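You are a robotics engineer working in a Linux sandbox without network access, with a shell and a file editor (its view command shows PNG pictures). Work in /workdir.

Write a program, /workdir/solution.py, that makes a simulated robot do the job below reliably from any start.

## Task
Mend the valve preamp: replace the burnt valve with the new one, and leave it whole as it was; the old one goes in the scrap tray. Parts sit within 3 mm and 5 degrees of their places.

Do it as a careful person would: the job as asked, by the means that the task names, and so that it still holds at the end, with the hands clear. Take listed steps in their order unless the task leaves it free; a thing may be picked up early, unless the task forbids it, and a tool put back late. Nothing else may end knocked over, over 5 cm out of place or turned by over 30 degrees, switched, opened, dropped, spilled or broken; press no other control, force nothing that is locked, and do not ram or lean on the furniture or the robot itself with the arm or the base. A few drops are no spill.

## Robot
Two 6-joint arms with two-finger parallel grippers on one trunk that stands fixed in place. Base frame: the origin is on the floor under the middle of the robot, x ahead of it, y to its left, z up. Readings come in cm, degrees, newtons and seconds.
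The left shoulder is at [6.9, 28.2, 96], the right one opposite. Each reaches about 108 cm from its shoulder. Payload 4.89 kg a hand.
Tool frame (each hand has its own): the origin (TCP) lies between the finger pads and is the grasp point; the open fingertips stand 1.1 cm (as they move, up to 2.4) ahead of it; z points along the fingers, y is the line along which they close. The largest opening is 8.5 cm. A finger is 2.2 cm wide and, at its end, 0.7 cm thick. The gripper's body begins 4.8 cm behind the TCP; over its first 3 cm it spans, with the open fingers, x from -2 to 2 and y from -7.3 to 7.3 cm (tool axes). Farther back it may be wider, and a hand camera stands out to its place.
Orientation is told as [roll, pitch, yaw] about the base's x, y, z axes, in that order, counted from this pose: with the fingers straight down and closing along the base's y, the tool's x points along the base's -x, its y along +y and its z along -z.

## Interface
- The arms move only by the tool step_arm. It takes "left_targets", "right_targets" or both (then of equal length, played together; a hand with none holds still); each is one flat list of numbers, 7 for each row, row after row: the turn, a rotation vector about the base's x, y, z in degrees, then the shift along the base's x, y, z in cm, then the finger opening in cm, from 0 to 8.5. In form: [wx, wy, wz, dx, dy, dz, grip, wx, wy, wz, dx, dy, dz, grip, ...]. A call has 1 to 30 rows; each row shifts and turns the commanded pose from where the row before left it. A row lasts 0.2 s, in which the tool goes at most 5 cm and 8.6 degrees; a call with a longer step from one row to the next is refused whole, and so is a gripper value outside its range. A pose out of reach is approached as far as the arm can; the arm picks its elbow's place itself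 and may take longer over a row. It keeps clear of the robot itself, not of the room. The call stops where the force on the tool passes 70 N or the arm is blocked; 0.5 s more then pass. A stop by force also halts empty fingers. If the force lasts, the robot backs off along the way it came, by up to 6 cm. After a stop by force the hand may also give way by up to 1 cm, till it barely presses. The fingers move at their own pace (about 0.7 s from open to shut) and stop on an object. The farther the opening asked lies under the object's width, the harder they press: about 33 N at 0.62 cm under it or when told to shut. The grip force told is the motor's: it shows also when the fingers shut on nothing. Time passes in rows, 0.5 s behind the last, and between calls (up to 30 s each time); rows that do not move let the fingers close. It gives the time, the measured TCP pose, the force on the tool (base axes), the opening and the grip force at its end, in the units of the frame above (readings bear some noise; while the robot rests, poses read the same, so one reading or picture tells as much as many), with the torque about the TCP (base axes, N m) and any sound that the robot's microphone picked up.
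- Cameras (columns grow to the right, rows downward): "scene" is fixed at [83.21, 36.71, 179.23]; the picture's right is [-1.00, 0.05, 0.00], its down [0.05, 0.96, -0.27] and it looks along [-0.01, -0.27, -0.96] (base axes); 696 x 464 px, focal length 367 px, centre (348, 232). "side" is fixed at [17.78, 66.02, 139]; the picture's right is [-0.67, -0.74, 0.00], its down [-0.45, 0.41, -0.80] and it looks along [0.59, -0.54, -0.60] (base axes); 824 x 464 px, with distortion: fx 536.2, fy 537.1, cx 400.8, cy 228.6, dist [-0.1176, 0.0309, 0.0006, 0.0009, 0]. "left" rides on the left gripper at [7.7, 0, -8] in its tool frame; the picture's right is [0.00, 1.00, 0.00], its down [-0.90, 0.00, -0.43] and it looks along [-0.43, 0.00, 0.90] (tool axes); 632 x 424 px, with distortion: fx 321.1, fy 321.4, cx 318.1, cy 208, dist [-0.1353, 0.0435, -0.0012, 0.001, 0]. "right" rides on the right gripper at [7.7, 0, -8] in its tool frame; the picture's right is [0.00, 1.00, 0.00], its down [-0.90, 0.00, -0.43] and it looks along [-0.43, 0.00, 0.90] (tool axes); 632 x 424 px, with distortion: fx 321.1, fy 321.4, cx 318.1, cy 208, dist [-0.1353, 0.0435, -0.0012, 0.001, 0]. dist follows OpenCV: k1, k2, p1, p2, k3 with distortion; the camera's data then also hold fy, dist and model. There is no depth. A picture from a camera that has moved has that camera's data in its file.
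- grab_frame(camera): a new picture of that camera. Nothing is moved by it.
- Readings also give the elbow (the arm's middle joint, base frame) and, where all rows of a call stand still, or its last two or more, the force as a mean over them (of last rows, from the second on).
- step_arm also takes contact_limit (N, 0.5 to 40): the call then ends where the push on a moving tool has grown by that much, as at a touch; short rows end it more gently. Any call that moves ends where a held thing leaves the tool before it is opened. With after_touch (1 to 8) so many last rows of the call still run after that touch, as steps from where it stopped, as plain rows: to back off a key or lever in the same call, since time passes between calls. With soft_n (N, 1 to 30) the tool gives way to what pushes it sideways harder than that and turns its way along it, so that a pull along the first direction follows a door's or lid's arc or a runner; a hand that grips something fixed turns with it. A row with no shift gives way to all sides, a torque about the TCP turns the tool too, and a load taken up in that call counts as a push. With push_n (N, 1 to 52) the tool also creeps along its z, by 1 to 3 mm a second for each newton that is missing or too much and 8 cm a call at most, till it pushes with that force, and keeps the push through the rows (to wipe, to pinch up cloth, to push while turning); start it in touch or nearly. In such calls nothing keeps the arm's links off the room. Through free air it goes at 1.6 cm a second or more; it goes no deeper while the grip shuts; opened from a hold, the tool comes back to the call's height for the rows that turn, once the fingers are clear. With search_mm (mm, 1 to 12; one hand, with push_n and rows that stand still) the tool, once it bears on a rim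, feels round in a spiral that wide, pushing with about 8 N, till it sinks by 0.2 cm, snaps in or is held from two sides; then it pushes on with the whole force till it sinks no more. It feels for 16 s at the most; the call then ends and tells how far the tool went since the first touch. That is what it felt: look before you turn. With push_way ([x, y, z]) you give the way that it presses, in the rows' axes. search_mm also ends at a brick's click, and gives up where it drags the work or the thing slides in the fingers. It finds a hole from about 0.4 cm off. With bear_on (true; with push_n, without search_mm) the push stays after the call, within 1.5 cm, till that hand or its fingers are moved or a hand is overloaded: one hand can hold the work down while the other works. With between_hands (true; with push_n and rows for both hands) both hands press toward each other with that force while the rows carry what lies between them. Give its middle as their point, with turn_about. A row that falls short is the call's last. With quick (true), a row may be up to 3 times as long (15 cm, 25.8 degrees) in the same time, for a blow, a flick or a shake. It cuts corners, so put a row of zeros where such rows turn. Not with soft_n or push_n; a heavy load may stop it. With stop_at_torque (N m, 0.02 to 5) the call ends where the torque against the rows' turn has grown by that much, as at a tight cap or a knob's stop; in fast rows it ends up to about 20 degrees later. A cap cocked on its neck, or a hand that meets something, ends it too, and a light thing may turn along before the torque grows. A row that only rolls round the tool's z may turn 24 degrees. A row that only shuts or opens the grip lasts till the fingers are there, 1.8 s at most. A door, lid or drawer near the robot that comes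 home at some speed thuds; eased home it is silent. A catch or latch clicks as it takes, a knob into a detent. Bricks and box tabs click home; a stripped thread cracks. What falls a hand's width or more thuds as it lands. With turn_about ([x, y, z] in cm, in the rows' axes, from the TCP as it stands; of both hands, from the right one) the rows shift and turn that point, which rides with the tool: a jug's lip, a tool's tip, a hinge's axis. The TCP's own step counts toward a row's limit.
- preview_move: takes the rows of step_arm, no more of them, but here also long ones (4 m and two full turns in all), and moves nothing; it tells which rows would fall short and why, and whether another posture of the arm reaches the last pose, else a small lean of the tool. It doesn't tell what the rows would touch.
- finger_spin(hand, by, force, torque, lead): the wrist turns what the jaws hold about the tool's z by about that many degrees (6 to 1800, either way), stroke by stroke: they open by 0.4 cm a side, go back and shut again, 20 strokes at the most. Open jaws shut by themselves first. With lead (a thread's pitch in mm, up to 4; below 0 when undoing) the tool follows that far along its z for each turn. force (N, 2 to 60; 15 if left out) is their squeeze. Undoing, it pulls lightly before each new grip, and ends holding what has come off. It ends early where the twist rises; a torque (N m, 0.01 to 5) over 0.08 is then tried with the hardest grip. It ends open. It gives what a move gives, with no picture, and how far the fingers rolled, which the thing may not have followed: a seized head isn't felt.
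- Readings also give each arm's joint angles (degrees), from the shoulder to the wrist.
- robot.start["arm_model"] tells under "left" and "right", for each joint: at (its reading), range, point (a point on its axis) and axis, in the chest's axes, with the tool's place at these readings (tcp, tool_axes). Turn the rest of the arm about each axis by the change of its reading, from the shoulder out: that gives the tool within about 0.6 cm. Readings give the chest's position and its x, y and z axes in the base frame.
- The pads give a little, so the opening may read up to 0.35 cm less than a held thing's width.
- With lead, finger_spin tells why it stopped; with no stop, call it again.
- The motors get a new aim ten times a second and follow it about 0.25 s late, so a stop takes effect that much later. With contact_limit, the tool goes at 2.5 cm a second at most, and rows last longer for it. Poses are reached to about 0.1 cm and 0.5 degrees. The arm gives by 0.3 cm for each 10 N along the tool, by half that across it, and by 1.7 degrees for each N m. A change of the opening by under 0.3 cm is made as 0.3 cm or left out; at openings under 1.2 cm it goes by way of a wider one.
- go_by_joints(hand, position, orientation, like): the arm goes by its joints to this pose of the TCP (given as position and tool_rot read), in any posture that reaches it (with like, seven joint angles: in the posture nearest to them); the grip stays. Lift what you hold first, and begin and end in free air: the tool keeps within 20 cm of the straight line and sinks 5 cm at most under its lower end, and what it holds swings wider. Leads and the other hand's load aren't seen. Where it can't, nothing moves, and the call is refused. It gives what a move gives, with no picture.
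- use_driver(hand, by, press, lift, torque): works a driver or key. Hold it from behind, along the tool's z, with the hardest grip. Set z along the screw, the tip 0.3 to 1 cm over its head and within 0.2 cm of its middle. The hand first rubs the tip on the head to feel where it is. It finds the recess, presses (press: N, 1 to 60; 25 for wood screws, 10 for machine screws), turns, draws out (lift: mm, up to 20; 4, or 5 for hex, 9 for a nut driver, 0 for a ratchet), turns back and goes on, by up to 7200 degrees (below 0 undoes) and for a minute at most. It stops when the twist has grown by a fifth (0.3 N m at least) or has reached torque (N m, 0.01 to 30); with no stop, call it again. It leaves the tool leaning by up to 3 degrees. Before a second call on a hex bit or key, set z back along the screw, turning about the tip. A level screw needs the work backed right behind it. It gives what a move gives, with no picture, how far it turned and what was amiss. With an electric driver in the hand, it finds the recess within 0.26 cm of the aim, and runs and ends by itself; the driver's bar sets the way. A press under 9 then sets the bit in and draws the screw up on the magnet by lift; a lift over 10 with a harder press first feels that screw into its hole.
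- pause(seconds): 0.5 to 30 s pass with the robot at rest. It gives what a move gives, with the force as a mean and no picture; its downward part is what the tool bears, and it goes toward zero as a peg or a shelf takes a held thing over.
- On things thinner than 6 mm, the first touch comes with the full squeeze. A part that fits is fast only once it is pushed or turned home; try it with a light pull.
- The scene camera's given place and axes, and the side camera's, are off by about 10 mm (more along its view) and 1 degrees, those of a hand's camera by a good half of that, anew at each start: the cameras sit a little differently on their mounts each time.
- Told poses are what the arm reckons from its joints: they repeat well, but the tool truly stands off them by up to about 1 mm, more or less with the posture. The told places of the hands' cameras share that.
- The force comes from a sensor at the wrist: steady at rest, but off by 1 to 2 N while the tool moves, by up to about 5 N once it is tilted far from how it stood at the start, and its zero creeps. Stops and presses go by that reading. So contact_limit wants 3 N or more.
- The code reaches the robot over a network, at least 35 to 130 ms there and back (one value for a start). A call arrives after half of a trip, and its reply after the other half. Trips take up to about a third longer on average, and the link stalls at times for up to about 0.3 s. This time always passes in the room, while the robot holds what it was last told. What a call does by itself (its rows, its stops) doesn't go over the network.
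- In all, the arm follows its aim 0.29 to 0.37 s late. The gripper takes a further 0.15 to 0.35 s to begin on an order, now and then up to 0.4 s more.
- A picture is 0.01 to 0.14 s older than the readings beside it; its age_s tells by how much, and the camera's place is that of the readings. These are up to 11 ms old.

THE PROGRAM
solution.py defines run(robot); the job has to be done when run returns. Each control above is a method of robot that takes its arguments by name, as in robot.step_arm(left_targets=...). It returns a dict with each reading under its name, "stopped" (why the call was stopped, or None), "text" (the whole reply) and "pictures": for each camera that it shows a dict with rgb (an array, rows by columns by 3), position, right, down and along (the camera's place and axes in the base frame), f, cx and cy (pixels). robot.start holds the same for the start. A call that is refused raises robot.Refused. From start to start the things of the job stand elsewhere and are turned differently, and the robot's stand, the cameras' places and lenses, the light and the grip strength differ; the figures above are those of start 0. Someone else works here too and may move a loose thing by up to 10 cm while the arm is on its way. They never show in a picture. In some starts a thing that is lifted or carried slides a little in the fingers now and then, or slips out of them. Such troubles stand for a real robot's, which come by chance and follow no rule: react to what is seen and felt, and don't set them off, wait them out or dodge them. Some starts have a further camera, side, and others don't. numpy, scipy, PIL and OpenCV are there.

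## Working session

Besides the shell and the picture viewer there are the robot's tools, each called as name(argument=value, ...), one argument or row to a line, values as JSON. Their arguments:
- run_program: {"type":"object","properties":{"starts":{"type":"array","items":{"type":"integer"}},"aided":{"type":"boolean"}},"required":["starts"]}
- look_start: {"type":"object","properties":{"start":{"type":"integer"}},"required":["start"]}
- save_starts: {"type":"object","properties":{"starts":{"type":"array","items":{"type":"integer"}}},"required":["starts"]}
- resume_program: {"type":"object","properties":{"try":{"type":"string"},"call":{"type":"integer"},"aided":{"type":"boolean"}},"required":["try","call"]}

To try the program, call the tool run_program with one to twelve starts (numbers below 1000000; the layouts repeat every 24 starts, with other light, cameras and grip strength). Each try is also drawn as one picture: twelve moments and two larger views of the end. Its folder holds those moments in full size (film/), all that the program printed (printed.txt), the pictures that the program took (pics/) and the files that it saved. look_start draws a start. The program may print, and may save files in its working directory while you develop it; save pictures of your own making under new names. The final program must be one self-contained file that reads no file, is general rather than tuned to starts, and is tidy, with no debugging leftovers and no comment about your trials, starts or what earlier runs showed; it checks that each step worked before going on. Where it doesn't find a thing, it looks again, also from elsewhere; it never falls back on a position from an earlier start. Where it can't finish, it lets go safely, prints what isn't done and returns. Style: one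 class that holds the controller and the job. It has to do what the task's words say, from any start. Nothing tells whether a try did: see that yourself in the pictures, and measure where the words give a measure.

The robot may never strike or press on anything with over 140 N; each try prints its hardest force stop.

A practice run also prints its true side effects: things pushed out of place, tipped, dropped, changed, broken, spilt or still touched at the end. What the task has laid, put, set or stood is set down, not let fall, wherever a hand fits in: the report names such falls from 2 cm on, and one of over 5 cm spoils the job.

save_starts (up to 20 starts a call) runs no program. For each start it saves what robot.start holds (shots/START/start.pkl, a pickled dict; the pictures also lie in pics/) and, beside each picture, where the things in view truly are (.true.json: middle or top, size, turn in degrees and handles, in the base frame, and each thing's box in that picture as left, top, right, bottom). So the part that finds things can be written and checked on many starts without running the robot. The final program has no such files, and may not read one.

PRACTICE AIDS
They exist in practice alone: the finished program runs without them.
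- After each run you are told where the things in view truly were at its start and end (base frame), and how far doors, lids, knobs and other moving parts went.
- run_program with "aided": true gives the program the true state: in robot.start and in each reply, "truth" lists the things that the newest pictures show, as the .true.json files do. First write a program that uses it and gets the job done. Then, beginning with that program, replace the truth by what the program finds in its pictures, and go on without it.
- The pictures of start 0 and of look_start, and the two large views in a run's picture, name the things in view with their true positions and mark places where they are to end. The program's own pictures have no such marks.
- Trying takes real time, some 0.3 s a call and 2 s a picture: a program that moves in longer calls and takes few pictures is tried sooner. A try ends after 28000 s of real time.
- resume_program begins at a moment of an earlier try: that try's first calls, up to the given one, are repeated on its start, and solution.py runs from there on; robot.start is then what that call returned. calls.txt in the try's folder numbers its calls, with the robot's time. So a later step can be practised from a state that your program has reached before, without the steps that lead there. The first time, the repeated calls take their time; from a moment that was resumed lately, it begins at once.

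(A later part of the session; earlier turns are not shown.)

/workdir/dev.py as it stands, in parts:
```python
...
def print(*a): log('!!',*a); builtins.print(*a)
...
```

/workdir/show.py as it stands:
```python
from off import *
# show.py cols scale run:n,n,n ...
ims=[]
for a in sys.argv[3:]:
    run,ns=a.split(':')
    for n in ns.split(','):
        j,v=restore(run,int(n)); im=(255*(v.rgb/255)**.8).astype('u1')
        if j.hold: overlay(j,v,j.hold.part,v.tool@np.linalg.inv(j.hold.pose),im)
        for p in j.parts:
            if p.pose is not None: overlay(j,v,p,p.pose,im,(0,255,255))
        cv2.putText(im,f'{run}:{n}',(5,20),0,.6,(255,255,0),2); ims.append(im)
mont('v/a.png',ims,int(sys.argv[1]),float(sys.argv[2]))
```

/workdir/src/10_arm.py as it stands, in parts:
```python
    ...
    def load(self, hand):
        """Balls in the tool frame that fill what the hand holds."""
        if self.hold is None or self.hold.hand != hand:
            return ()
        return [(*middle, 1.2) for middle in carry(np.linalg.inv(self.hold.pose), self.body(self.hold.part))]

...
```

```bash
cd /workdir && for r in 023_start63 023_start84 021_start65; do echo == $r; grep -n "" runs/$r/log.txt | awk '/grip cage/{c++} c>=2' | cut -c1-200 | head -24; done; grep -n "" runs/023_start87/log.txt | sed -n '/grip new/,/did not get/p' | cut -c1-200;  grep -n "" runs/023_start63/log.txt | sed -n '/grip new/,/did not get/p' | cut -c1-200
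```

```text
== 023_start63
98: grip cage #228 right tilt 10 cam down open 6.8 cost 0.1/0.6 at [ 86.42 -26.53  76.97] 0.0s
99:   confirm cage v38 0.44 [-0.02 -0.07  0.  ] err [ 0.05 -0.    0.05] tilt 0/0
100:      #236 t535 r [86.42, -26.62, 76.92] [0.0, -9.9, -0.3] F [0.8, -0.2, 0.9] w 6.84 6 
101:      #238 t538 r [86.31, -26.58, 76.92] [-0.2, -10.4, 0.3] F [0.9, -0.2, 0.6] w 5.2 
102:   hold cage v39 0.44 0.19 0.19  err [ 0.    0.06 -0.06] tilt 0/1
103:   amp v39 0.42 [0. 0. 0.] 0.00
104:   give [82.12  8.42 81.77] tilt 10
105:      #245 t555 r [82.23, 8.42, 82.98] [-0.1, -10.2, 89.6] F [-0.4, -1.2, 4.1] w 5.2 5 
106:      #246 t556 r [82.26, 8.41, 82.83] [0.2, -10.4, 89.3] F [-0.3, 0.2, 1.0] w 5.2 5 TOUCH
107:      #247 t557 r [82.22, 8.41, 82.83] [0.0, -10.4, 89.5] F [0.0, -0.2, 1.0] w 5.2 5 TOUCH
108:   press [82.12  8.78 85.85]
109:      #252 t566 r [82.2, 9.63, 86.45] [0.2, -6.3, 89.8] F [0.0, 0.1, 2.2] w 4.32 4 TOUCH
110:      #253 t567 r [82.2, 9.63, 86.45] [0.2, -6.3, 89.8] F [-0.1, 0.1, 2.2] w 4.32 4 TOUCH
111:!! cage: it does not snap home
112: grip cage #254 left tilt 0 cam down open 6.8 cost 0.0/0.4 at [82.12  8.78 82.3 ] 0.1s
113:   confirm cage v40 0.43 [0.12 0.45 0.  ] err [ 0.04  0.53 -0.05] tilt 0/4
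114:      #264 t597 l [82.25, 9.28, 82.24] [-0.1, 0.4, -92.7] F [-0.3, -0.2, 0.4] w 6.84 6 
115:      #266 t600 l [82.23, 9.18, 82.3] [-0.3, -0.1, -93.2] F [-0.3, -0.1, 0.6] w 5.24 
116:   hold cage v41 0.43 0.12 0.12  err [ 0.05  0.5  -0.1 ] tilt 0/4
117:   amp v41 0.79 [-0.14 -0.02  0.  ] -0.03
118:   give [81.98  8.75 81.8 ] tilt 0
119:      #273 t613 l [82.06, 8.77, 83.25] [0.2, 0.3, -89.9] F [0.0, 0.2, -2.1] w 5.2 5 TOUCH
120:      #274 t615 l [82.0, 8.79, 82.55] [-0.1, 0.3, -90.2] F [0.1, 0.2, -1.6] w 5.2 5 TOUCH
121:      #275 t616 l [81.97, 8.74, 82.44] [0.3, 0.5, -90.2] F [-0.1, -0.3, -0.5] w 5.2 5 TOUCH
== 023_start84
89: grip cage #210 right tilt 20 cam down open 6.8 cost 0.1/0.8 at [ 97.39 -30.03  76.84] 0.1s
90:   confirm cage v33 0.64 [ 0.1  -0.19  0.  ] err [ 0.05 -0.12  0.01] tilt 0/0
91:      #219 t499 r [97.52, -30.17, 76.78] [0.1, -20.0, -59.7] F [0.3, -0.8, 0.8] w 6.79 6 
92:      #221 t502 r [97.45, -30.27, 76.92] [0.1, -20.0, -60.2] F [-0.3, -0.9, 1.7] w 5.19 
93:   hold cage v34 0.64 0.26 0.26  err [-0.09  0.17  0.1 ] tilt 0/0
94:   amp v34 0.58 [-0.02  0.03  0.  ] 1.46
95:   give [86.8   3.17 81.64] tilt 20
96:      #228 t520 r [86.85, 3.25, 82.87] [-0.1, -20.4, 91.4] F [-0.4, -0.1, 0.6] w 5.19 5 TOUCH
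97:      #229 t522 r [86.85, 3.2, 82.84] [0.0, -20.6, 91.5] F [-0.1, 0.0, -0.6] w 5.19 5 TOUCH
98:   press [86.79  3.88 85.81]
99:      #234 t530 r [86.79, 4.22, 86.79] [0.0, -19.9, 91.0] F [-0.2, -0.6, 1.0] w 4.32 4 TOUCH
100:      #235 t531 r [86.79, 4.22, 86.79] [0.0, -19.9, 91.0] F [-0.2, -0.4, 1.5] w 4.32 4 TOUCH
101:!! cage: it does not snap home
102: grip cage #236 left tilt 10 cam down open 6.8 cost 0.1/0.5 at [86.78  4.23 82.47] 0.1s
103:   confirm cage v35 0.37 [ 0.01 -0.51  0.  ] err [-0.11 -0.13  0.15] tilt 0/4
104:      #246 t562 l [86.78, 3.72, 82.38] [-0.1, -9.9, -87.8] F [-0.1, 0.3, 0.5] w 6.79 6 
105:      #248 t565 l [86.8, 3.73, 82.53] [0.2, -10.3, -87.9] F [-0.1, 0.1, 0.5] w 5.25 
106:   hold cage v36 0.37 0.12 0.17  err [-0.1 -0.2  0.2] tilt 0/5
107:   amp v36 0.55 [-0.13 -0.12  0.  ] 1.13
108:   give [86.64  4.05 81.73] tilt 10
109:      #255 t579 l [86.58, 3.97, 82.79] [0.3, -10.4, -87.4] F [0.4, -0.5, -0.8] w 5.25 5 TOUCH
110:      #256 t580 l [86.59, 3.92, 82.66] [0.4, -10.4, -87.4] F [1.4, -2.1, -1.0] w 5.25 5 TOUCH
111:      #257 t581 l [86.6, 3.91, 82.63] [0.4, -10.2, -87.5] F [0.1, -1.1, 0.6] w 5.25 5 TOUCH
112:   press [86.66  3.7  85.81]
== 021_start65
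85: grip cage #201 right tilt 10 cam down open 6.8 cost 0.1/0.6 at [ 81.53 -28.12  76.8 ] 0.0s
86:   confirm cage v32 0.6 [0.02 0.   0.  ] err [ 0.01 -0.02 -0.12] tilt 0/0
87:      #209 t465 r [81.55, -28.05, 76.76] [0.2, -10.0, -0.5] F [-0.6, 0.0, -0.3] w 6.85 6 
88:      #211 t468 r [81.57, -28.15, 76.76] [-0.5, -9.9, -0.4] F [-1.3, -0.1, -0.2] w 5.22 
89:   hold cage v33 0.6 0.25 0.25  err [-0.06  0.1  -0.21] tilt 0/1
90:   amp v33 0.57 [0.19 0.14 0.  ] -1.14
91:   give [82.22  8.89 81.6 ] tilt 10
92:      #218 t486 r [82.22, 8.92, 82.8] [0.2, -10.1, 88.9] F [-0.2, 0.1, -1.3] w 5.22 5 TOUCH
93:      #219 t487 r [82.22, 8.92, 82.77] [0.1, -9.9, 88.9] F [-0.4, 0.0, 0.6] w 5.22 5 TOUCH
94:   press [82.23  9.24 85.68]
95:      #224 t495 r [82.27, 9.89, 86.53] [-0.2, -12.2, 88.3] F [-0.4, 0.3, -0.2] w 4.33 4 TOUCH
96:      #225 t497 r [82.26, 9.9, 86.49] [-0.2, -12.2, 88.4] F [-0.7, 0.0, 0.6] w 4.33 4 TOUCH
97:!! cage: it does not snap home
98: grip cage #226 left tilt 0 cam down open 6.8 cost 0.0/0.8 at [82.23  9.24 82.26] 0.3s
99:   confirm cage v34 0.46 [0.27 0.23 0.  ] err [ 0.1   0.27 -0.09] tilt 0/4
100:      #236 t526 l [82.49, 9.45, 82.19] [0.0, 0.1, -89.1] F [0.1, 0.2, 0.2] w 6.81 6 
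101:      #238 t529 l [82.45, 9.54, 82.3] [-0.2, -0.3, -88.7] F [-2.5, -0.3, -0.3] w 5.29 
102:   hold cage v35 0.46 0.19 0.19  err [-0.01  0.35 -0.1 ] tilt 0/3
103:   amp v35 0.73 [-0.23 -0.08  0.  ] 0.11
104:   give [82.    9.15 81.63] tilt 0
105:      #245 t542 l [82.01, 9.11, 83.33] [0.3, 0.0, -90.9] F [-0.1, 0.7, -1.4] w 5.22 5 TOUCH
106:      #246 t544 l [82.0, 9.13, 83.22] [0.2, 0.1, -91.3] F [0.0, -0.3, -2.2] w 5.22 5 TOUCH
107:      #247 t546 l [81.99, 9.23, 82.81] [-0.1, 0.1, -91.1] F [-1.3, 1.8, -3.1] w 5.22 5 TOUCH
108:      #248 t547 l [82.01, 9.23, 82.6] [0.1, 0.2, -91.0] F [-1.2, 2.2, -2.6] w 5.22 5 TOUCH
42: grip new valve #131 left tilt 70 cam up open 3.7 cost 3.1/9.9 at [74.28 11.58 74.28] 8.9s
43: grip new valve #131 left tilt 110 cam up open 3.7 cost 0.6/5.0 at [73.95 10.63 73.86] 4.3s
44:   confirm new valve v28 0.56 [ 0.02 -0.01  0.  ] err [-0.09 -0.2   0.03] tilt 90/90
45:      #140 t335 l [73.98, 10.58, 74.49] [-0.3, 20.3, -146.4] F [0.0, -0.8, 3.0] w 3.74 6 TOUCH
46:      #141 t336 l [73.95, 10.59, 74.48] [-0.4, 20.3, -146.4] F [0.8, -1.6, 3.6] w 3.74 6 TOUCH
47:!! new valve: the fingers did not get round it
53: grip new valve #158 left tilt 70 cam up open 3.7 cost 0.3/3.5 at [71.58 14.48 73.86] 4.6s
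54:   confirm new valve v34 0.46 [ 0.05 -0.04  0.  ] err [-0.12 -0.08  0.03] tilt 90/90
55:      #164 t380 l [71.66, 14.42, 73.87] [-0.2, 20.0, -34.9] F [0.1, -1.1, 1.0] w 3.74 6 
56:      #166 t382 l [71.62, 14.4, 73.81] [-0.2, 20.0, -34.9] F [0.1, -1.0, 1.0] w 2.07 
57:   hold new valve v35 0.46 0.52 0.51  err [ 0.09 -0.01 -0.03] tilt 0/0
58:   amp v35 0.67 [-0.26 -0.04  0.  ] 0.13
59:   give [80.37  3.27 79.64] tilt 70
60:      #174 t396 l [80.07, 3.72, 80.33] [0.1, -70.0, 30.1] F [1.8, -1.7, 4.1] w 2.07 4 TOUCH
61:      #175 t397 l [80.06, 3.72, 80.33] [0.2, -70.1, 30.1] F [2.1, -1.8, 4.4] w 2.07 4 TOUCH
62:      #177 t400 l [80.44, 3.29, 79.73] [-0.1, -70.4, 29.9] F [2.3, -2.5, 4.1] w 2.07 5 TOUCH
63:      #178 t401 l [80.46, 3.31, 79.74] [-0.2, -69.9, 29.9] F [3.1, -2.5, 4.4] w 2.07 5 TOUCH
64:   press [81.96  4.18 84.37]
65:      #181 t405 l [80.36, 3.28, 85.73] [-0.2, -69.9, 30.0] F [1.6, -2.0, 2.2] w 0.0 
66:      #183 t412 l [82.07, 4.19, 84.48] [0.1, 0.1, 14.9] F [-0.1, -0.1, 2.5] w 0.0 4 TOUCH
67:      #184 t414 l [82.09, 4.18, 84.48] [0.1, 0.1, 14.9] F [-0.3, 0.0, 2.8] w 0.0 4 TOUCH
68:      #185 t414 l [82.1, 4.17, 84.47] [0.0, 0.0, 14.9] F [-0.5, 0.3, 5.4] w 0.0 
69:      #186 t415 l [82.14, 4.16, 84.45] [0.0, -0.1, 14.9] F [-0.5, 0.6, 8.5] w 0.0 
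70:      #187 t416 l [82.14, 4.16, 84.43] [-0.1, -0.2, 14.9] F [-0.3, 0.3, 11.8] w 0.0 
71:      #188 t417 l [82.16, 4.14, 84.42] [-0.1, -0.3, 14.9] F [-0.3, 0.4, 14.9] w 0.0 
72:      #189 t418 l [82.18, 4.14, 84.41] [-0.2, -0.4, 14.9] F [0.0, 0.3, 18.1] w 0.0 
73:      #190 t419 l [82.21, 4.12, 84.42] [-0.2, -0.4, 14.9] F [0.1, 0.1, 19.7] w 0.0 
74:      #191 t420 l [82.2, 4.15, 84.34] [-0.1, -0.3, 14.9] F [-2.6, 1.2, 21.9] w 0.0  heard: snap
75: grip shield #192 left tilt 0 cam down open 4.5 cost 0.0/1.6 at [73.74 24.72 76.63] 1.0s
76:   confirm shield v36 0.74 [ 0.   -0.01  0.  ] err [ 0.04 -0.09 -0.02] tilt 0/0
77:      #199 t436 l [73.72, 24.67, 76.66] [-0.2, 0.0, 0.1] F [-0.2, -0.5, 1.0] w 4.51 6 
78:      #201 t439 l [73.74, 24.7, 76.57] [0.3, 0.2, 0.1] F [-0.1, -0.4, 1.2] w 2.85 
79:   hold shield v37 0.74 0.39 0.39  err [ 0.01 -0.1  -0.12] tilt 0/0
80:   amp v37 0.78 [ 0.09 -0.17  0.  ] -0.07
81:   hold shield v38 0.39 0.35 0.35  err [-0.01 -0.07 -0.04] tilt 0/0
82:   amp v38 0.79 [0.02 0.03 0.  ] -0.00
83:   give [82.06  4.04 81.43] tilt 0
84:      #211 t458 l [82.02, 4.03, 82.27] [0.0, 0.0, -30.1] F [-0.3, -0.2, 1.7] w 2.85 5 TOUCH
85:      #212 t459 l [82.01, 4.03, 82.27] [0.0, 0.0, -30.1] F [-0.3, -0.2, 2.1] w 2.85 5 TOUCH
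86:      #213 t466 l [82.03, 4.28, 81.48] [-0.3, -0.6, -30.9] F [-0.6, -1.1, 2.0] w 2.85 10 5 [0, 0, -1] IN the left : [0.01, 0.25, -0.79]
87:      #214 t467 l [82.04, 4.27, 81.48] [-0.3, -0.6, -30.9] F [-0.6, -0.8, 1.7] w 2.85 5 TOUCH
88:   press [82.06  4.04 84.79]
89:      #219 t476 l [82.07, 4.25, 84.93] [0.2, 0.1, -29.9] F [-0.5, -0.5, 1.7] w 1.55 4 TOUCH
90:      #220 t477 l [82.08, 4.24, 84.93] [0.2, 0.1, -29.9] F [-0.4, -0.5, 2.5] w 1.55 4 TOUCH
91:      #221 t478 l [82.08, 4.24, 84.92] [0.2, 0.0, -29.9] F [-0.8, -0.1, 4.6] w 1.55 
92:      #222 t479 l [82.1, 4.23, 84.91] [0.2, 0.0, -30.0] F [-0.9, -0.2, 8.3] w 1.55 
93:      #223 t480 l [82.11, 4.25, 84.9] [0.1, -0.2, -30.0] F [-1.3, -0.4, 11.3] w 1.55 
94:      #224 t480 l [82.12, 4.26, 84.88] [0.1, -0.2, -30.0] F [-1.2, -0.7, 15.0] w 1.55 
95:      #225 t481 l [82.2, 4.21, 84.9] [0.2, -0.2, -30.0] F [-1.9, -0.2, 18.3] w 1.55 
96:      #226 t482 l [82.11, 4.23, 84.79] [0.1, -0.2, -30.0] F [-3.8, -0.1, 19.8] w 1.59  heard: snap
97: grip cage #227 right tilt 10 cam down open 6.8 cost 0.1/0.6 at [ 88.21 -28.31  76.89] 0.1s
98:   confirm cage v39 0.59 [ 0.02 -0.02  0.  ] err [ 0.08 -0.12 -0.02] tilt 0/0
99:      #235 t506 r [88.25, -28.31, 76.87] [0.1, -9.9, -14.5] F [-0.2, 0.7, 0.7] w 6.81 6 
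100:      #237 t510 r [88.13, -28.33, 76.88] [-0.3, -10.3, -14.5] F [-0.4, 0.5, 0.9] w 5.22 
101:   hold cage v40 0.59 0.2 0.2  err [ 0.06  0.01 -0.07] tilt 0/1
102:   amp v40 0.86 [-0.13  0.12  0.  ] 0.70
103:   give [81.93  8.57 81.69] tilt 10
104:      #244 t527 r [81.98, 8.61, 82.43] [-0.2, -10.3, 90.2] F [2.3, 2.2, 0.8] w 5.22 5 
105:      #245 t528 r [82.02, 8.62, 81.84] [-0.1, -10.2, 90.3] F [1.8, 1.5, 0.0] w 5.22 5 
106:   press [81.93  8.92 85.77]
107:      #250 t537 r [82.01, 9.8, 86.0] [0.0, -5.8, 90.7] F [-0.3, 0.5, 2.0] w 4.33 4 TOUCH
108:      #251 t538 r [82.01, 9.8, 86.0] [0.0, -5.9, 90.7] F [-0.1, 0.8, 2.9] w 4.33 4 TOUCH
109:      #252 t539 r [82.01, 9.8, 85.99] [0.0, -5.9, 90.7] F [0.2, 1.0, 5.0] w 4.33 
110:      #253 t540 r [82.0, 9.79, 85.98] [-0.1, -5.9, 90.7] F [0.1, 1.0, 8.3] w 4.37 
111:      #254 t540 r [81.99, 9.8, 85.96] [-0.1, -5.9, 90.7] F [-0.4, 1.0, 11.6] w 4.37 
112:      #255 t541 r [81.99, 9.8, 85.95] [-0.2, -5.8, 90.7] F [-0.7, 0.7, 14.6] w 4.4 
113:      #256 t543 r [81.96, 9.81, 85.94] [-0.1, -5.9, 90.6] F [-0.8, 1.0, 16.3] w 4.51 
114:      #257 t544 r [81.94, 9.85, 85.99] [-0.1, -5.8, 90.6] F [-3.0, -0.3, 20.7] w 4.07 
115:      #258 t545 r [81.9, 9.83, 85.89] [-0.1, -5.8, 90.6] F [-4.7, 0.7, 22.9] w 4.11  heard: snap
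116:      #259 t546 r [82.13, 9.81, 87.64] [0.3, -6.2, 90.5] F [-0.3, 0.6, 0.5] w 4.33 the held thing left the tool; the commanded pose is now the 
117:!! The preamp is mended.
118:end t 557.1 calls 261 MB 298
43: grip new valve #131 left tilt 70 cam up open 3.7 cost 3.1/10.7 at [74.36 11.53 74.35] 16.0s
44: grip new valve #131 left tilt 110 cam up open 3.7 cost 0.6/4.7 at [74.02 10.58 73.93] 5.5s
45:   confirm new valve v28 0.47 [-0.04 -0.07  0.  ] err [-0.08 -0.31  0.1 ] tilt 90/90
46:      #140 t348 l [73.97, 10.49, 73.91] [-0.4, 19.9, -146.2] F [-0.7, -0.1, -0.2] w 3.76 6 
47:      #142 t351 l [73.96, 10.5, 73.91] [0.1, 20.2, -146.5] F [-1.0, 0.2, 0.1] w 0.0 
48:!! new valve: the fingers did not get round it
54: grip new valve #160 left tilt 70 cam up open 3.7 cost 0.3/3.9 at [74.52  2.67 73.93] 5.6s
55:   confirm new valve v34 0.62 [0.13 0.01 0.  ] err [-0.01 -0.18 -0.  ] tilt 90/90
56:      #166 t400 l [74.63, 2.67, 73.96] [0.0, 20.1, 5.2] F [0.4, 0.1, 0.1] w 3.73 6 
57:      #168 t403 l [74.66, 2.69, 73.84] [0.5, 19.9, 4.8] F [0.3, 0.4, 0.2] w 2.09 
58:   hold new valve v35 0.62 0.5 0.49  err [ 0.16 -0.01 -0.  ] tilt 0/0
59:   amp v35 0.50 [0. 0. 0.] 0.00
60:   give [80.45  3.02 79.72] tilt 70
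61:      #176 t417 l [80.26, 3.5, 80.36] [0.1, -70.0, 29.9] F [-2.2, 0.9, -0.4] w 2.09 4 TOUCH
62:      #177 t418 l [80.24, 3.5, 80.35] [0.1, -70.0, 29.8] F [-2.4, 0.9, 0.0] w 2.09 4 TOUCH
63:      #179 t420 l [80.45, 3.04, 80.25] [0.2, -70.0, 29.8] F [-2.6, 1.1, -0.8] w 2.09 5 TOUCH
64:      #180 t422 l [80.44, 3.11, 80.18] [0.3, -70.1, 29.7] F [-1.5, 2.2, -0.5] w 2.09 5 TOUCH
65:      #181 t428 l [80.38, 3.14, 79.77] [-1.7, -70.7, 33.9] F [-1.5, 1.4, -0.9] w 2.09 10 5 [0, 0, -1] IN the left : [-0.05, 0.02, -0.37]
66:      #182 t430 l [80.39, 3.15, 79.76] [-1.8, -70.7, 34.1] F [-1.7, 0.4, 0.0] w 2.09 5 TOUCH
67:   press [82.03  3.94 84.44]
68:      #185 t434 l [80.36, 3.11, 85.76] [-1.8, -70.6, 34.0] F [-2.1, 0.8, -1.8] w 0.0 
69:      #187 t441 l [82.01, 4.14, 84.49] [0.1, 0.0, 15.2] F [-0.2, 0.5, 1.4] w 0.0 4 TOUCH
70:      #188 t442 l [82.02, 4.13, 84.49] [0.1, 0.0, 15.2] F [-0.4, 0.4, 1.3] w 0.0 4 TOUCH
71:      #189 t443 l [82.04, 4.12, 84.48] [0.1, -0.1, 15.2] F [-0.5, 0.5, 3.4] w 0.0 
72:      #190 t444 l [82.08, 4.11, 84.48] [0.0, -0.2, 15.2] F [-0.7, 0.8, 7.1] w 0.0 
73:      #191 t445 l [82.07, 4.12, 84.47] [-0.1, -0.3, 15.2] F [-1.0, 0.8, 10.3] w 0.0 
74:      #192 t446 l [82.09, 4.11, 84.46] [-0.1, -0.4, 15.2] F [-1.0, 0.6, 13.3] w 0.0 
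75:      #193 t447 l [82.13, 4.09, 84.44] [-0.2, -0.5, 15.2] F [-0.5, 0.8, 17.0] w 0.0 
76:      #194 t448 l [82.21, 4.06, 84.4] [-0.3, -0.5, 15.2] F [-0.3, 0.5, 18.8] w 0.0 
77:      #195 t449 l [82.12, 4.11, 84.33] [-0.1, -0.4, 15.2] F [-2.7, 1.6, 20.9] w 0.0  heard: snap
78: grip shield #196 left tilt 0 cam down open 4.5 cost 0.0/1.5 at [73.83 24.76 76.7 ] 0.9s
79:   confirm shield v36 0.72 [-0.02 -0.    0.  ] err [ 0.11 -0.14  0.05] tilt 0/0
80:      #203 t465 l [73.77, 24.65, 76.72] [0.0, -0.4, -0.1] F [-0.2, 0.1, 0.3] w 4.52 6 
81:      #205 t468 l [73.84, 24.8, 76.75] [-0.3, 0.2, 0.4] F [-0.2, 0.0, 0.4] w 2.88 
82:   hold shield v37 0.72 0.41 0.43  err [ 0.1  -0.13  0.16] tilt 0/1
83:   amp v37 0.70 [0.09 0.02 0.  ] -0.30
84:   give [82.09  3.98 81.5 ] tilt 0
85:      #212 t484 l [82.17, 4.03, 82.54] [0.2, 0.0, -37.7] F [-0.5, 0.1, 0.8] w 2.84 5 TOUCH
86:      #213 t485 l [82.16, 4.03, 82.54] [0.2, 0.0, -37.7] F [-0.1, 0.0, 0.3] w 2.84 5 TOUCH
87:      #214 t494 l [81.98, 3.87, 81.73] [1.2, 0.1, -38.3] F [0.1, 0.4, 1.8] w 2.84 10 5 [0, 0, -1] IN the left : [-0.19, -0.17, -0.79]
88:      #215 t495 l [81.97, 3.87, 81.74] [1.2, 0.1, -38.3] F [-0.1, 0.4, 1.2] w 2.84 5 TOUCH
89:   press [82.09  3.98 84.86]
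90:      #220 t504 l [82.02, 3.8, 84.94] [0.2, 0.3, -45.3] F [0.0, 0.2, 1.4] w 1.57 4 TOUCH
91:      #221 t505 l [82.03, 3.79, 84.94] [0.2, 0.3, -45.3] F [-0.3, 0.0, 1.4] w 1.57 4 TOUCH
92:      #222 t506 l [81.99, 3.81, 84.93] [0.2, 0.2, -45.3] F [0.1, -0.3, 3.5] w 1.57 
93:      #223 t507 l [82.02, 3.79, 84.92] [0.2, 0.2, -45.3] F [-0.5, 0.0, 7.2] w 1.57 
94:      #224 t508 l [82.03, 3.78, 84.91] [0.3, 0.2, -45.3] F [-0.3, 0.0, 10.7] w 1.57 
95:      #225 t509 l [82.0, 3.79, 84.91] [0.4, 0.0, -45.3] F [-0.1, -0.1, 14.5] w 1.57 
96:      #226 t510 l [82.09, 3.75, 84.89] [0.4, 0.1, -45.3] F [-1.2, 0.0, 17.0] w 1.57 
97:      #227 t510 l [82.02, 3.8, 84.81] [0.4, 0.1, -45.3] F [-2.0, 1.7, 19.2] w 1.57  heard: snap
98: grip cage #228 right tilt 10 cam down open 6.8 cost 0.1/0.6 at [ 86.42 -26.53  76.97] 0.0s
99:   confirm cage v38 0.44 [-0.02 -0.07  0.  ] err [ 0.05 -0.    0.05] tilt 0/0
100:      #236 t535 r [86.42, -26.62, 76.92] [0.0, -9.9, -0.3] F [0.8, -0.2, 0.9] w 6.84 6 
101:      #238 t538 r [86.31, -26.58, 76.92] [-0.2, -10.4, 0.3] F [0.9, -0.2, 0.6] w 5.2 
102:   hold cage v39 0.44 0.19 0.19  err [ 0.    0.06 -0.06] tilt 0/1
103:   amp v39 0.42 [0. 0. 0.] 0.00
104:   give [82.12  8.42 81.77] tilt 10
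105:      #245 t555 r [82.23, 8.42, 82.98] [-0.1, -10.2, 89.6] F [-0.4, -1.2, 4.1] w 5.2 5 
106:      #246 t556 r [82.26, 8.41, 82.83] [0.2, -10.4, 89.3] F [-0.3, 0.2, 1.0] w 5.2 5 TOUCH
107:      #247 t557 r [82.22, 8.41, 82.83] [0.0, -10.4, 89.5] F [0.0, -0.2, 1.0] w 5.2 5 TOUCH
108:   press [82.12  8.78 85.85]
109:      #252 t566 r [82.2, 9.63, 86.45] [0.2, -6.3, 89.8] F [0.0, 0.1, 2.2] w 4.32 4 TOUCH
110:      #253 t567 r [82.2, 9.63, 86.45] [0.2, -6.3, 89.8] F [-0.1, 0.1, 2.2] w 4.32 4 TOUCH
111:!! cage: it does not snap home
112: grip cage #254 left tilt 0 cam down open 6.8 cost 0.0/0.4 at [82.12  8.78 82.3 ] 0.1s
113:   confirm cage v40 0.43 [0.12 0.45 0.  ] err [ 0.04  0.53 -0.05] tilt 0/4
114:      #264 t597 l [82.25, 9.28, 82.24] [-0.1, 0.4, -92.7] F [-0.3, -0.2, 0.4] w 6.84 6 
115:      #266 t600 l [82.23, 9.18, 82.3] [-0.3, -0.1, -93.2] F [-0.3, -0.1, 0.6] w 5.24 
116:   hold cage v41 0.43 0.12 0.12  err [ 0.05  0.5  -0.1 ] tilt 0/4
117:   amp v41 0.79 [-0.14 -0.02  0.  ] -0.03
118:   give [81.98  8.75 81.8 ] tilt 0
119:      #273 t613 l [82.06, 8.77, 83.25] [0.2, 0.3, -89.9] F [0.0, 0.2, -2.1] w 5.2 5 TOUCH
120:      #274 t615 l [82.0, 8.79, 82.55] [-0.1, 0.3, -90.2] F [0.1, 0.2, -1.6] w 5.2 5 TOUCH
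121:      #275 t616 l [81.97, 8.74, 82.44] [0.3, 0.5, -90.2] F [-0.1, -0.3, -0.5] w 5.2 5 TOUCH
122:      #276 t617 l [81.97, 8.69, 82.38] [0.3, 0.9, -90.2] F [0.3, -1.3, 2.6] w 5.2 5 
123:   press [81.98  8.75 85.85]
124:      #281 t625 l [81.92, 8.63, 86.52] [-0.1, 0.3, -90.3] F [-0.1, -0.2, 1.1] w 4.32 4 TOUCH
125:      #282 t626 l [81.93, 8.63, 86.52] [-0.1, 0.3, -90.3] F [-0.1, -0.1, 0.8] w 4.32 4 TOUCH
126:!! cage: it does not snap home
127: grip cage #283 left tilt 0 cam down open 6.8 cost 0.0/0.4 at [81.98  8.75 82.47] 0.2s
128:   confirm cage v42 0.39 [0.09 0.34 0.  ] err [0.07 0.89 0.12] tilt 0/4
129:      #290 t640 l [82.11, 9.06, 82.41] [-0.1, 0.2, -90.8] F [0.0, 0.1, 0.3] w 6.84 6 
130:      #292 t642 l [82.06, 9.09, 82.44] [0.2, -0.4, -90.8] F [-0.1, 0.5, 0.1] w 5.2 
131:   hold cage v43 0.39 0.11 0.11  err [0.07 0.93 0.1 ] tilt 0/4
132:   amp v43 0.57 [-0.06  0.01  0.  ] -0.27
133:   give [81.92  8.78 81.8 ] tilt 0
134:      #299 t656 l [81.95, 8.76, 82.77] [0.4, 0.2, -90.5] F [2.1, 0.4, -1.1] w 5.2 5 
135:      #300 t657 l [81.93, 8.8, 82.43] [0.4, -0.4, -90.5] F [2.4, 0.4, 2.2] w 5.2 5 
136:   press [81.92  8.78 85.85]
137:      #305 t665 l [81.99, 8.78, 86.56] [-0.1, -0.1, -90.4] F [-0.4, 0.6, 0.7] w 4.32 4 TOUCH
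138:      #306 t666 l [81.99, 8.78, 86.56] [-0.1, -0.1, -90.4] F [-0.5, 0.3, 0.7] w 4.32 4 TOUCH
139:!! cage: it does not snap home
140: grip cage #307 left tilt 0 cam down open 6.8 cost 0.0/0.4 at [81.92  8.78 82.51] 0.1s
141:   confirm cage v44 0.41 [ 0.1  -0.28  0.  ] err [0.02 0.7  0.16] tilt 0/4
142:      #314 t679 l [81.98, 8.47, 82.44] [-0.1, -0.2, -91.4] F [0.0, 0.4, 0.2] w 6.84 6 
143:      #316 t682 l [82.0, 8.52, 82.56] [0.1, 0.3, -91.8] F [0.6, 0.1, -0.3] w 5.24 
144:   hold cage v45 0.41 0.11 0.19  err [0.03 0.61 0.62] tilt 0/5
145:   amp v45 0.76 [ 0.11 -0.04  0.  ] 0.33
146:   give [82.04  8.72 81.8 ] tilt 0
147:      #323 t695 l [82.02, 8.76, 83.03] [0.1, -0.7, -90.3] F [-1.4, 0.7, 2.9] w 5.2 5 
148:      #324 t696 l [82.02, 8.79, 82.92] [0.1, -0.6, -90.4] F [-0.2, -0.5, 1.2] w 5.2 5 TOUCH
149:      #325 t698 l [81.99, 8.71, 82.93] [0.1, -0.4, -90.0] F [-0.1, 0.6, 0.7] w 5.2 5 TOUCH
150:   press [82.04  8.72 85.85]
151:      #330 t706 l [81.98, 8.74, 86.54] [0.1, -0.3, -90.5] F [0.0, 0.4, 0.3] w 4.32 4 TOUCH
152:      #331 t707 l [81.98, 8.74, 86.54] [0.1, -0.3, -90.5] F [0.1, 0.3, 0.3] w 4.32 4 TOUCH
153:!! cage: it does not snap home
154: grip cage #332 left tilt 0 cam down open 6.8 cost 0.0/0.4 at [82.04  8.72 82.49] 0.2s
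155:   confirm cage v46 0.41 [-0.01  0.22  0.  ] err [0.03 0.93 0.14] tilt 0/4
156:      #339 t719 l [82.04, 8.93, 82.41] [0.3, 0.1, -91.0] F [-0.1, 0.0, 0.1] w 6.88 6 
157:      #341 t722 l [82.05, 8.93, 82.51] [-0.3, -0.2, -91.0] F [-0.5, 0.1, 0.4] w 5.2 
158:   hold cage v47 0.41 0.11 0.13  err [-0.01  0.9   0.24] tilt 0/4
159:   amp v47 0.86 [0.35 0.12 0.  ] -1.35
160:   give [82.38  8.91 81.8 ] tilt 0
161:      #348 t735 l [82.46, 8.96, 83.58] [0.1, -0.3, -91.6] F [-0.1, 0.5, -2.3] w 5.2 5 TOUCH
162:      #349 t737 l [82.44, 8.93, 83.38] [0.1, -0.3, -91.6] F [0.2, 0.3, -2.1] w 5.2 5 TOUCH
163:      #350 t738 l [82.46, 8.93, 83.29] [0.2, -0.3, -91.7] F [0.2, 0.2, -1.8] w 5.2 5 TOUCH
164:      #351 t739 l [82.38, 8.86, 82.98] [-0.1, -0.4, -92.0] F [-0.7, 0.1, -1.5] w 5.2 5 TOUCH
165:      #352 t741 l [82.37, 8.86, 82.94] [-0.3, -0.4, -91.9] F [-0.1, 0.2, -1.5] w 5.2 5 TOUCH
166:   press [82.38  8.91 85.85]
167:      #357 t749 l [82.43, 8.9, 85.8] [0.0, 0.1, -91.4] F [-0.1, 0.5, 0.7] w 4.32 4 TOUCH
168:      #358 t750 l [82.43, 8.9, 85.8] [0.0, 0.1, -91.4] F [0.1, 0.6, 0.8] w 4.32 4 TOUCH
169:      #359 t751 l [82.43, 8.9, 85.79] [0.0, 0.1, -91.4] F [-0.4, 0.8, 4.0] w 4.32 
170:      #360 t752 l [82.44, 8.9, 85.79] [0.0, 0.0, -91.4] F [-1.2, 1.1, 7.4] w 4.36 
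171:      #361 t753 l [82.45, 8.9, 85.78] [0.0, 0.0, -91.4] F [-1.8, 1.4, 10.7] w 4.36 
172:      #362 t754 l [82.47, 8.9, 85.77] [-0.1, 0.0, -91.4] F [-2.3, 1.7, 14.2] w 4.39 
173:      #363 t756 l [82.46, 8.84, 85.63] [0.1, -0.1, -91.4] F [-1.7, 0.8, 14.5] w 4.72 
174:      #364 t756 l [82.48, 8.85, 85.78] [0.2, -0.1, -91.4] F [-3.2, 1.9, 20.9] w 4.09 
175:      #365 t757 l [82.44, 8.85, 85.77] [0.4, -0.1, -91.4] F [-3.0, 1.0, 24.8] w 4.12 
176:      #366 t758 l [82.47, 8.85, 85.76] [0.2, -0.1, -91.4] F [-4.3, 2.2, 28.2] w 4.16 
177:      #367 t759 l [82.45, 8.85, 85.75] [0.4, -0.1, -91.4] F [-4.3, 1.4, 32.0] w 4.19 
178:      #368 t760 l [82.48, 8.85, 85.74] [0.2, -0.1, -91.5] F [-4.6, 1.7, 35.1] w 4.19 
179:      #369 t762 l [82.47, 8.84, 85.64] [0.3, -0.1, -91.4] F [-4.0, 1.6, 36.3] w 4.55 
180:      #370 t763 l [82.35, 8.87, 86.73] [-0.2, 0.0, -92.0] F [0.2, 0.4, -1.2] w 4.36 the held thing left the tool; the commanded pose is now the 
181:!! cage: it does not snap home
182: grip cage #370 left tilt 0 cam down open 6.8 cost 0.0/1.0 at [82.38  8.91 81.8 ] 0.2s
183:   confirm cage v48 0.56 [ 0.11 -0.48  0.  ] err [0.1  0.93 0.05] tilt 0/0
184:      #377 t774 l [82.6, 8.46, 81.74] [0.1, -0.1, -93.8] F [0.2, 0.1, 0.2] w 6.8 6 
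185:      #379 t777 l [82.45, 8.39, 81.88] [0.1, -0.1, -93.8] F [0.1, 0.4, 2.6] w 5.2 
186:   hold cage v49 0.56 0.18 0.18  err [0.04 0.89 0.17] tilt 0/0
187:   amp v49 0.90 [-0.28 -0.08  0.  ] 1.25
188:   give [82.1   8.77 81.8 ] tilt 0
189:      #386 t790 l [82.14, 8.8, 82.91] [0.0, -0.3, -90.6] F [-1.7, 0.5, 2.5] w 5.2 5 
190:      #387 t791 l [82.07, 8.77, 82.23] [-0.1, 0.1, -90.5] F [-2.5, -1.3, -0.9] w 5.2 5 
191:   press [82.1   8.77 85.85]
192:      #392 t800 l [82.04, 8.77, 85.79] [0.0, 0.1, -90.5] F [0.0, 0.2, 0.7] w 4.32 4 TOUCH
193:      #393 t801 l [82.03, 8.78, 85.79] [0.0, 0.1, -90.5] F [0.0, 0.2, 0.9] w 4.32 4 TOUCH
194:      #394 t802 l [82.04, 8.78, 85.78] [0.0, 0.0, -90.5] F [-0.4, 0.3, 3.9] w 4.32 
195:      #395 t803 l [82.04, 8.78, 85.78] [0.0, 0.0, -90.5] F [-1.1, 0.8, 7.3] w 4.36 
196:      #396 t804 l [82.06, 8.78, 85.77] [0.0, 0.0, -90.5] F [-1.8, 1.0, 11.0] w 4.36 
197:      #397 t805 l [82.07, 8.78, 85.76] [0.0, 0.0, -90.5] F [-2.3, 1.3, 14.8] w 4.39 
198:      #398 t806 l [82.09, 8.76, 85.82] [0.2, -0.1, -90.5] F [-3.5, 1.8, 19.0] w 4.09 
199:      #399 t807 l [82.1, 8.76, 85.81] [0.1, -0.1, -90.5] F [-4.7, 2.3, 21.7] w 4.09 
200:      #400 t808 l [82.11, 8.76, 85.8] [0.1, -0.1, -90.5] F [-5.1, 2.4, 25.3] w 4.12 
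201:      #401 t809 l [82.1, 8.76, 85.8] [0.2, -0.1, -90.5] F [-3.7, 1.4, 28.6] w 4.09 
202:      #402 t810 l [82.11, 8.76, 85.8] [0.2, -0.1, -90.5] F [-3.5, 1.5, 32.0] w 4.12 
203:      #403 t811 l [82.13, 8.76, 85.79] [0.1, -0.1, -90.5] F [-3.6, 1.5, 35.7] w 4.16 
204:      #404 t812 l [81.97, 8.72, 86.81] [-0.1, 0.0, -90.0] F [0.2, 0.2, -0.9] w 4.32 the held thing left the tool; the commanded pose is now the 
205:!! cage: it does not snap home
206: grip cage #404 left tilt 0 cam down open 6.8 cost 0.0/0.4 at [82.1   8.77 81.8 ] 0.1s
207:   confirm cage v50 0.53 [0.03 0.04 0.  ] err [0.03 1.01 0.05] tilt 0/0
208:      #411 t823 l [82.13, 8.84, 81.79] [-0.1, 0.0, -91.0] F [0.0, 0.4, 0.1] w 6.8 6 
209:      #413 t826 l [82.13, 8.85, 81.82] [0.0, -0.1, -91.0] F [-0.9, 0.7, 1.1] w 5.2 
210:   hold cage v51 0.53 0.13 0.13  err [0.09 1.02 0.05] tilt 0/0
211:   amp v51 0.82 [ 0.02 -0.01  0.  ] 0.00
212:   give [82.12  8.76 81.8 ] tilt 0
213:      #420 t840 l [82.13, 8.69, 82.83] [0.1, -0.2, -90.6] F [-1.1, 0.2, -0.4] w 5.2 5 
214:      #421 t841 l [82.11, 8.72, 82.28] [0.1, -0.1, -90.6] F [-0.8, 0.2, -1.4] w 5.2 5 
215:   press [82.12  8.76 85.85]
216:      #426 t849 l [82.06, 8.78, 85.77] [0.0, 0.0, -90.2] F [0.1, 0.4, 0.9] w 4.32 4 TOUCH
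217:      #427 t850 l [82.06, 8.78, 85.77] [0.0, 0.0, -90.2] F [-0.2, 0.5, 0.7] w 4.32 4 TOUCH
218:      #428 t851 l [82.07, 8.78, 85.76] [0.0, 0.0, -90.2] F [-0.3, 0.6, 3.9] w 4.32 
219:      #429 t852 l [82.07, 8.78, 85.76] [0.1, 0.0, -90.2] F [-1.1, 1.2, 7.7] w 4.36 
220:      #430 t853 l [82.08, 8.78, 85.75] [0.0, 0.0, -90.2] F [-1.5, 1.3, 11.1] w 4.36 
221:      #431 t854 l [82.1, 8.78, 85.74] [0.0, -0.1, -90.3] F [-2.0, 1.5, 14.8] w 4.39 
222:      #432 t856 l [82.13, 8.74, 85.74] [0.2, -0.1, -90.7] F [-2.0, -0.2, 17.5] w 4.45 
223:      #433 t857 l [82.11, 8.73, 85.77] [0.1, -0.2, -90.7] F [0.0, 0.8, 3.6] w 4.16 the held thing left the tool; the commanded pose is now the 
224:      #434 t858 l [82.16, 8.73, 85.77] [0.2, -0.2, -90.7] F [-0.8, 0.8, 6.6] w 4.19 
225:      #435 t859 l [82.17, 8.73, 85.76] [0.1, -0.2, -90.7] F [-1.6, 0.9, 10.4] w 4.25 
226:      #436 t860 l [82.18, 8.73, 85.74] [0.1, -0.2, -90.7] F [-2.3, 1.3, 14.1] w 4.28 
227:      #437 t861 l [82.17, 8.71, 85.73] [0.1, -0.2, -90.7] F [-2.8, 1.4, 17.6] w 4.28 
228:      #438 t863 l [82.17, 8.7, 85.72] [0.4, -0.2, -90.7] F [-3.3, 1.1, 20.9] w 4.28 
229:      #439 t864 l [82.2, 8.7, 85.71] [0.2, -0.2, -90.7] F [-4.4, 2.2, 23.1] w 4.28 
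230:      #440 t865 l [82.22, 8.72, 85.66] [0.3, -0.1, -90.7] F [-4.1, 1.9, 25.9] w 4.48 
231:      #441 t867 l [82.26, 8.71, 85.54] [0.6, -0.2, -90.7] F [-3.5, 1.3, 27.5] w 4.84 
232:      #442 t868 l [82.3, 8.72, 85.64] [0.5, -0.1, -90.7] F [-4.7, 2.4, 32.8] w 4.39 
233:      #443 t870 l [82.41, 8.73, 85.19] [1.1, -0.1, -90.6] F [2.0, 1.7, 27.0] w 5.53 
234:      #444 t871 l [82.51, 8.72, 85.41] [1.5, -0.4, -90.6] F [0.6, 1.7, 34.9] w 4.75 
235:      #445 t872 l [82.49, 8.72, 85.4] [1.7, -0.4, -90.6] F [1.7, 0.9, 36.4] w 4.75 
236:      #446 t874 l [81.77, 8.78, 86.6] [-1.5, 0.3, -90.6] F [-0.1, 0.3, -1.2] w 3.96 the held thing left the tool; the commanded pose is now the 
237:!! cage: it does not snap home
238: grip cage #446 left tilt 0 cam down open 6.8 cost 0.0/0.4 at [82.12  8.76 81.8 ] 0.1s
239:   confirm cage v52 0.52 [-0.08 -0.06  0.  ] err [0.04 0.99 0.05] tilt 0/0
240:      #453 t885 l [82.11, 8.7, 81.75] [-0.1, -0.3, -90.6] F [0.0, 0.4, -0.1] w 6.84 6 
241:      #455 t888 l [82.02, 8.73, 81.75] [0.1, 0.2, -90.1] F [0.0, 0.4, -0.5] w 5.2 
242:   hold cage v53 0.52 0.13 0.13  err [-0.    0.96  0.  ] tilt 0/0
243:   amp v53 0.85 [-0.12 -0.01  0.  ] -0.07
244:   give [82.    8.75 81.8 ] tilt 0
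245:      #462 t901 l [82.02, 8.79, 82.53] [0.1, 0.3, -90.6] F [-0.1, 0.2, -1.2] w 5.2 5 
246:      #463 t902 l [82.02, 8.74, 82.02] [0.1, 0.3, -90.6] F [-0.1, 0.2, -1.4] w 5.2 5 
247:   press [82.    8.75 85.85]
248:      #468 t911 l [82.0, 8.76, 85.8] [0.0, -0.2, -90.6] F [-0.2, 0.3, 1.1] w 4.32 4 TOUCH
249:      #469 t912 l [82.0, 8.76, 85.8] [0.0, -0.2, -90.6] F [-0.3, 0.4, 0.8] w 4.32 4 TOUCH
250:      #470 t913 l [82.0, 8.76, 85.8] [0.0, -0.2, -90.6] F [-0.8, 0.5, 3.9] w 4.32 
251:      #471 t914 l [82.01, 8.76, 85.79] [0.0, -0.2, -90.6] F [-1.4, 0.6, 7.7] w 4.36 
252:      #472 t915 l [82.02, 8.76, 85.78] [0.0, -0.2, -90.6] F [-1.7, 1.2, 11.1] w 4.36 
253:      #473 t916 l [82.04, 8.76, 85.77] [0.0, -0.2, -90.6] F [-2.4, 1.4, 15.1] w 4.39 
254:      #474 t917 l [82.07, 8.75, 85.89] [0.1, -0.1, -90.6] F [-3.7, 1.6, 19.9] w 3.47 
255:      #475 t919 l [82.1, 8.73, 85.75] [0.0, -0.1, -90.6] F [-1.5, 0.9, 21.1] w 4.16 
256:      #476 t920 l [82.11, 8.73, 85.74] [0.0, -0.1, -90.6] F [-2.0, 1.3, 24.8] w 4.19 
257:      #477 t920 l [82.11, 8.73, 85.74] [0.0, -0.1, -90.6] F [-2.6, 1.1, 26.8] w 4.25 
258:      #478 t921 l [82.12, 8.73, 85.72] [0.0, -0.1, -90.6] F [-3.2, 1.3, 30.5] w 4.25 
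259:      #479 t924 l [82.19, 8.74, 85.62] [0.6, -0.2, -90.5] F [-2.9, 0.9, 31.4] w 4.48 
260:      #480 t925 l [82.26, 8.73, 85.48] [0.5, -0.3, -90.5] F [-2.7, 3.3, 34.9] w 4.75 
261:      #481 t926 l [82.27, 8.73, 85.49] [0.5, -0.3, -90.5] F [-3.1, 3.1, 36.9] w 4.72 
262:      #482 t928 l [81.74, 8.78, 86.65] [-0.7, 0.3, -90.5] F [0.5, 0.5, -1.2] w 4.0 the held thing left the tool; the commanded pose is now the 
263:!! cage: it does not snap home
264:!! Stopped, because the cage could not be moved to its place. Not done: put the cage back.
265:end t 936.2 calls 484 MB 306
```

```bash
cd /workdir && ./py show.py 3 0.9 023_start87:28,29,31 023_start63:28,29,31; for s in 87 63; do python3 - <<E
import pickle
for n in (27,28,29,30):
    v=pickle.load(open('runs/023_start$s/v%02d.pkl'%n,'rb')); print(n,[(t['centre'],t['yaw']) for t in v['truth'] if t['name']=='new valve'])
E
done
```

```text
27 [([74.6, 11.2, 72.0], 34.0)]
28 [([74.6, 11.2, 72.0], 34.0)]
29 [([71.2, 14.9, 72.0], -125.0)]
30 [([71.2, 14.9, 72.0], -125.0)]
27 [([74.6, 11.2, 72.0], 34.0)]
28 [([74.6, 11.2, 72.0], 34.0)]
29 [([74.0, 2.8, 72.1], 95.0)]
30 [([74.0, 2.8, 72.1], 95.0)]
```

View /workdir/v/a.png

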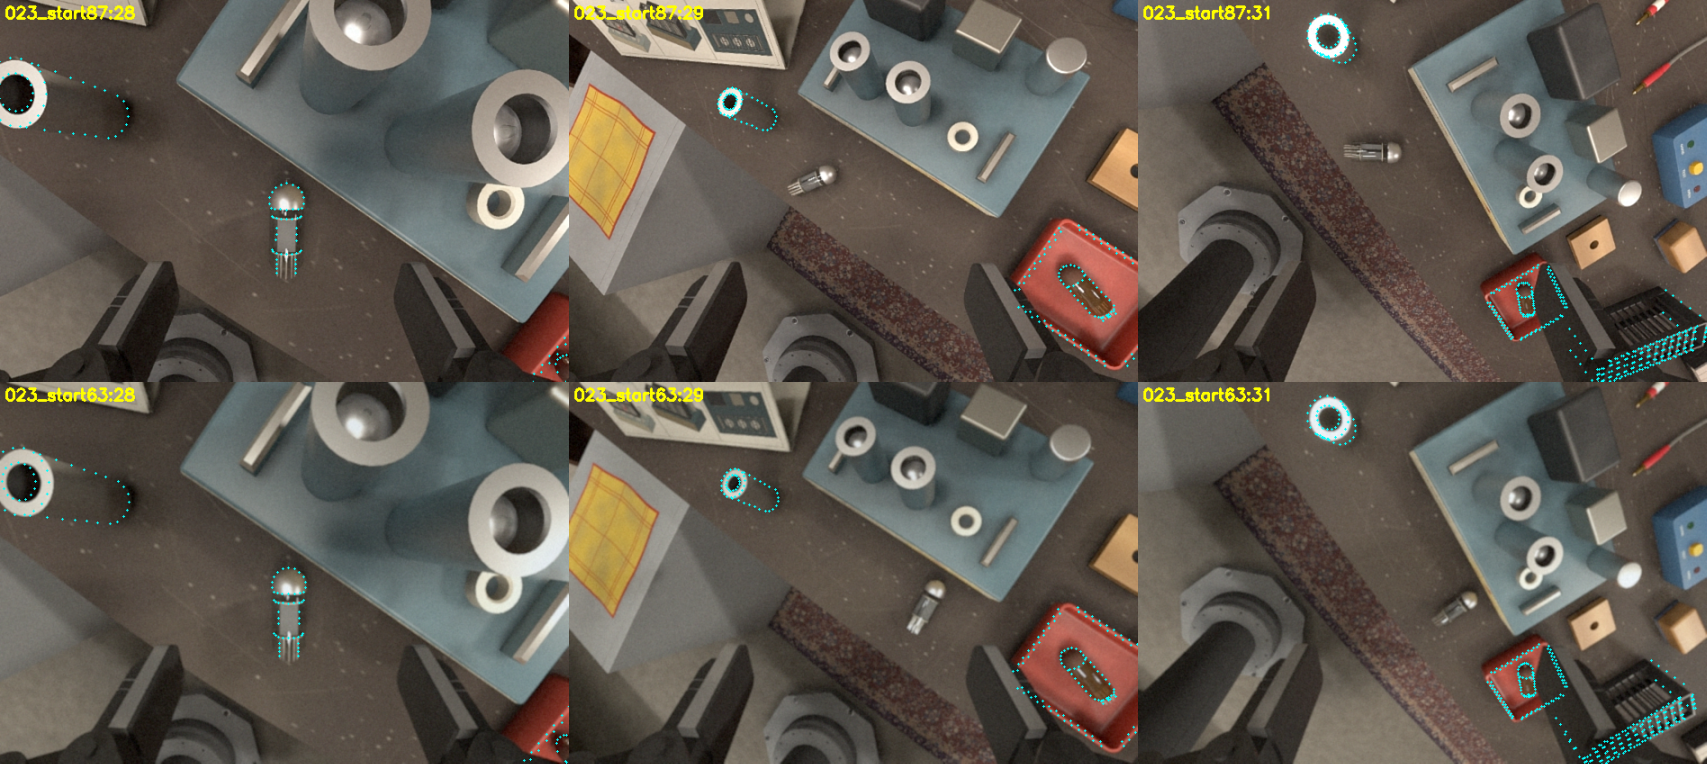

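```bash
cd /workdir && sed -n '134,143p' runs/023_start87/calls.txt; cat > solution.py <<'E'
import numpy as np, cv2
def run(robot):
    r=robot.start; ims=[]
    for i in range(7):
        g=robot.grab_frame(camera='left'); ims.append(g['pictures']['left']['rgb'])
        print(r['left_position'],r['left_wrist_force'],r['left_width'],[(t['centre'],t['yaw']) for t in g['truth'] if t['name']=='new valve'])
        r=robot.step_arm(left_targets=[0,0,0,0,0,-.25,3.7]*3,contact_limit=6)
    cv2.imwrite('m.png',np.vstack([np.hstack(ims[1:4]),np.hstack(ims[4:7])])[...,::-1])
E
```

```text
134 325.1 s step_arm
135 326.4 s step_arm
136 327.6 s pause
137 327.6 s grab_frame
138 329.2 s step_arm
139 330.1 s step_arm
140 334.6 s step_arm
141 335.9 s step_arm
142 337.0 s step_arm
143 339.3 s step_arm
```

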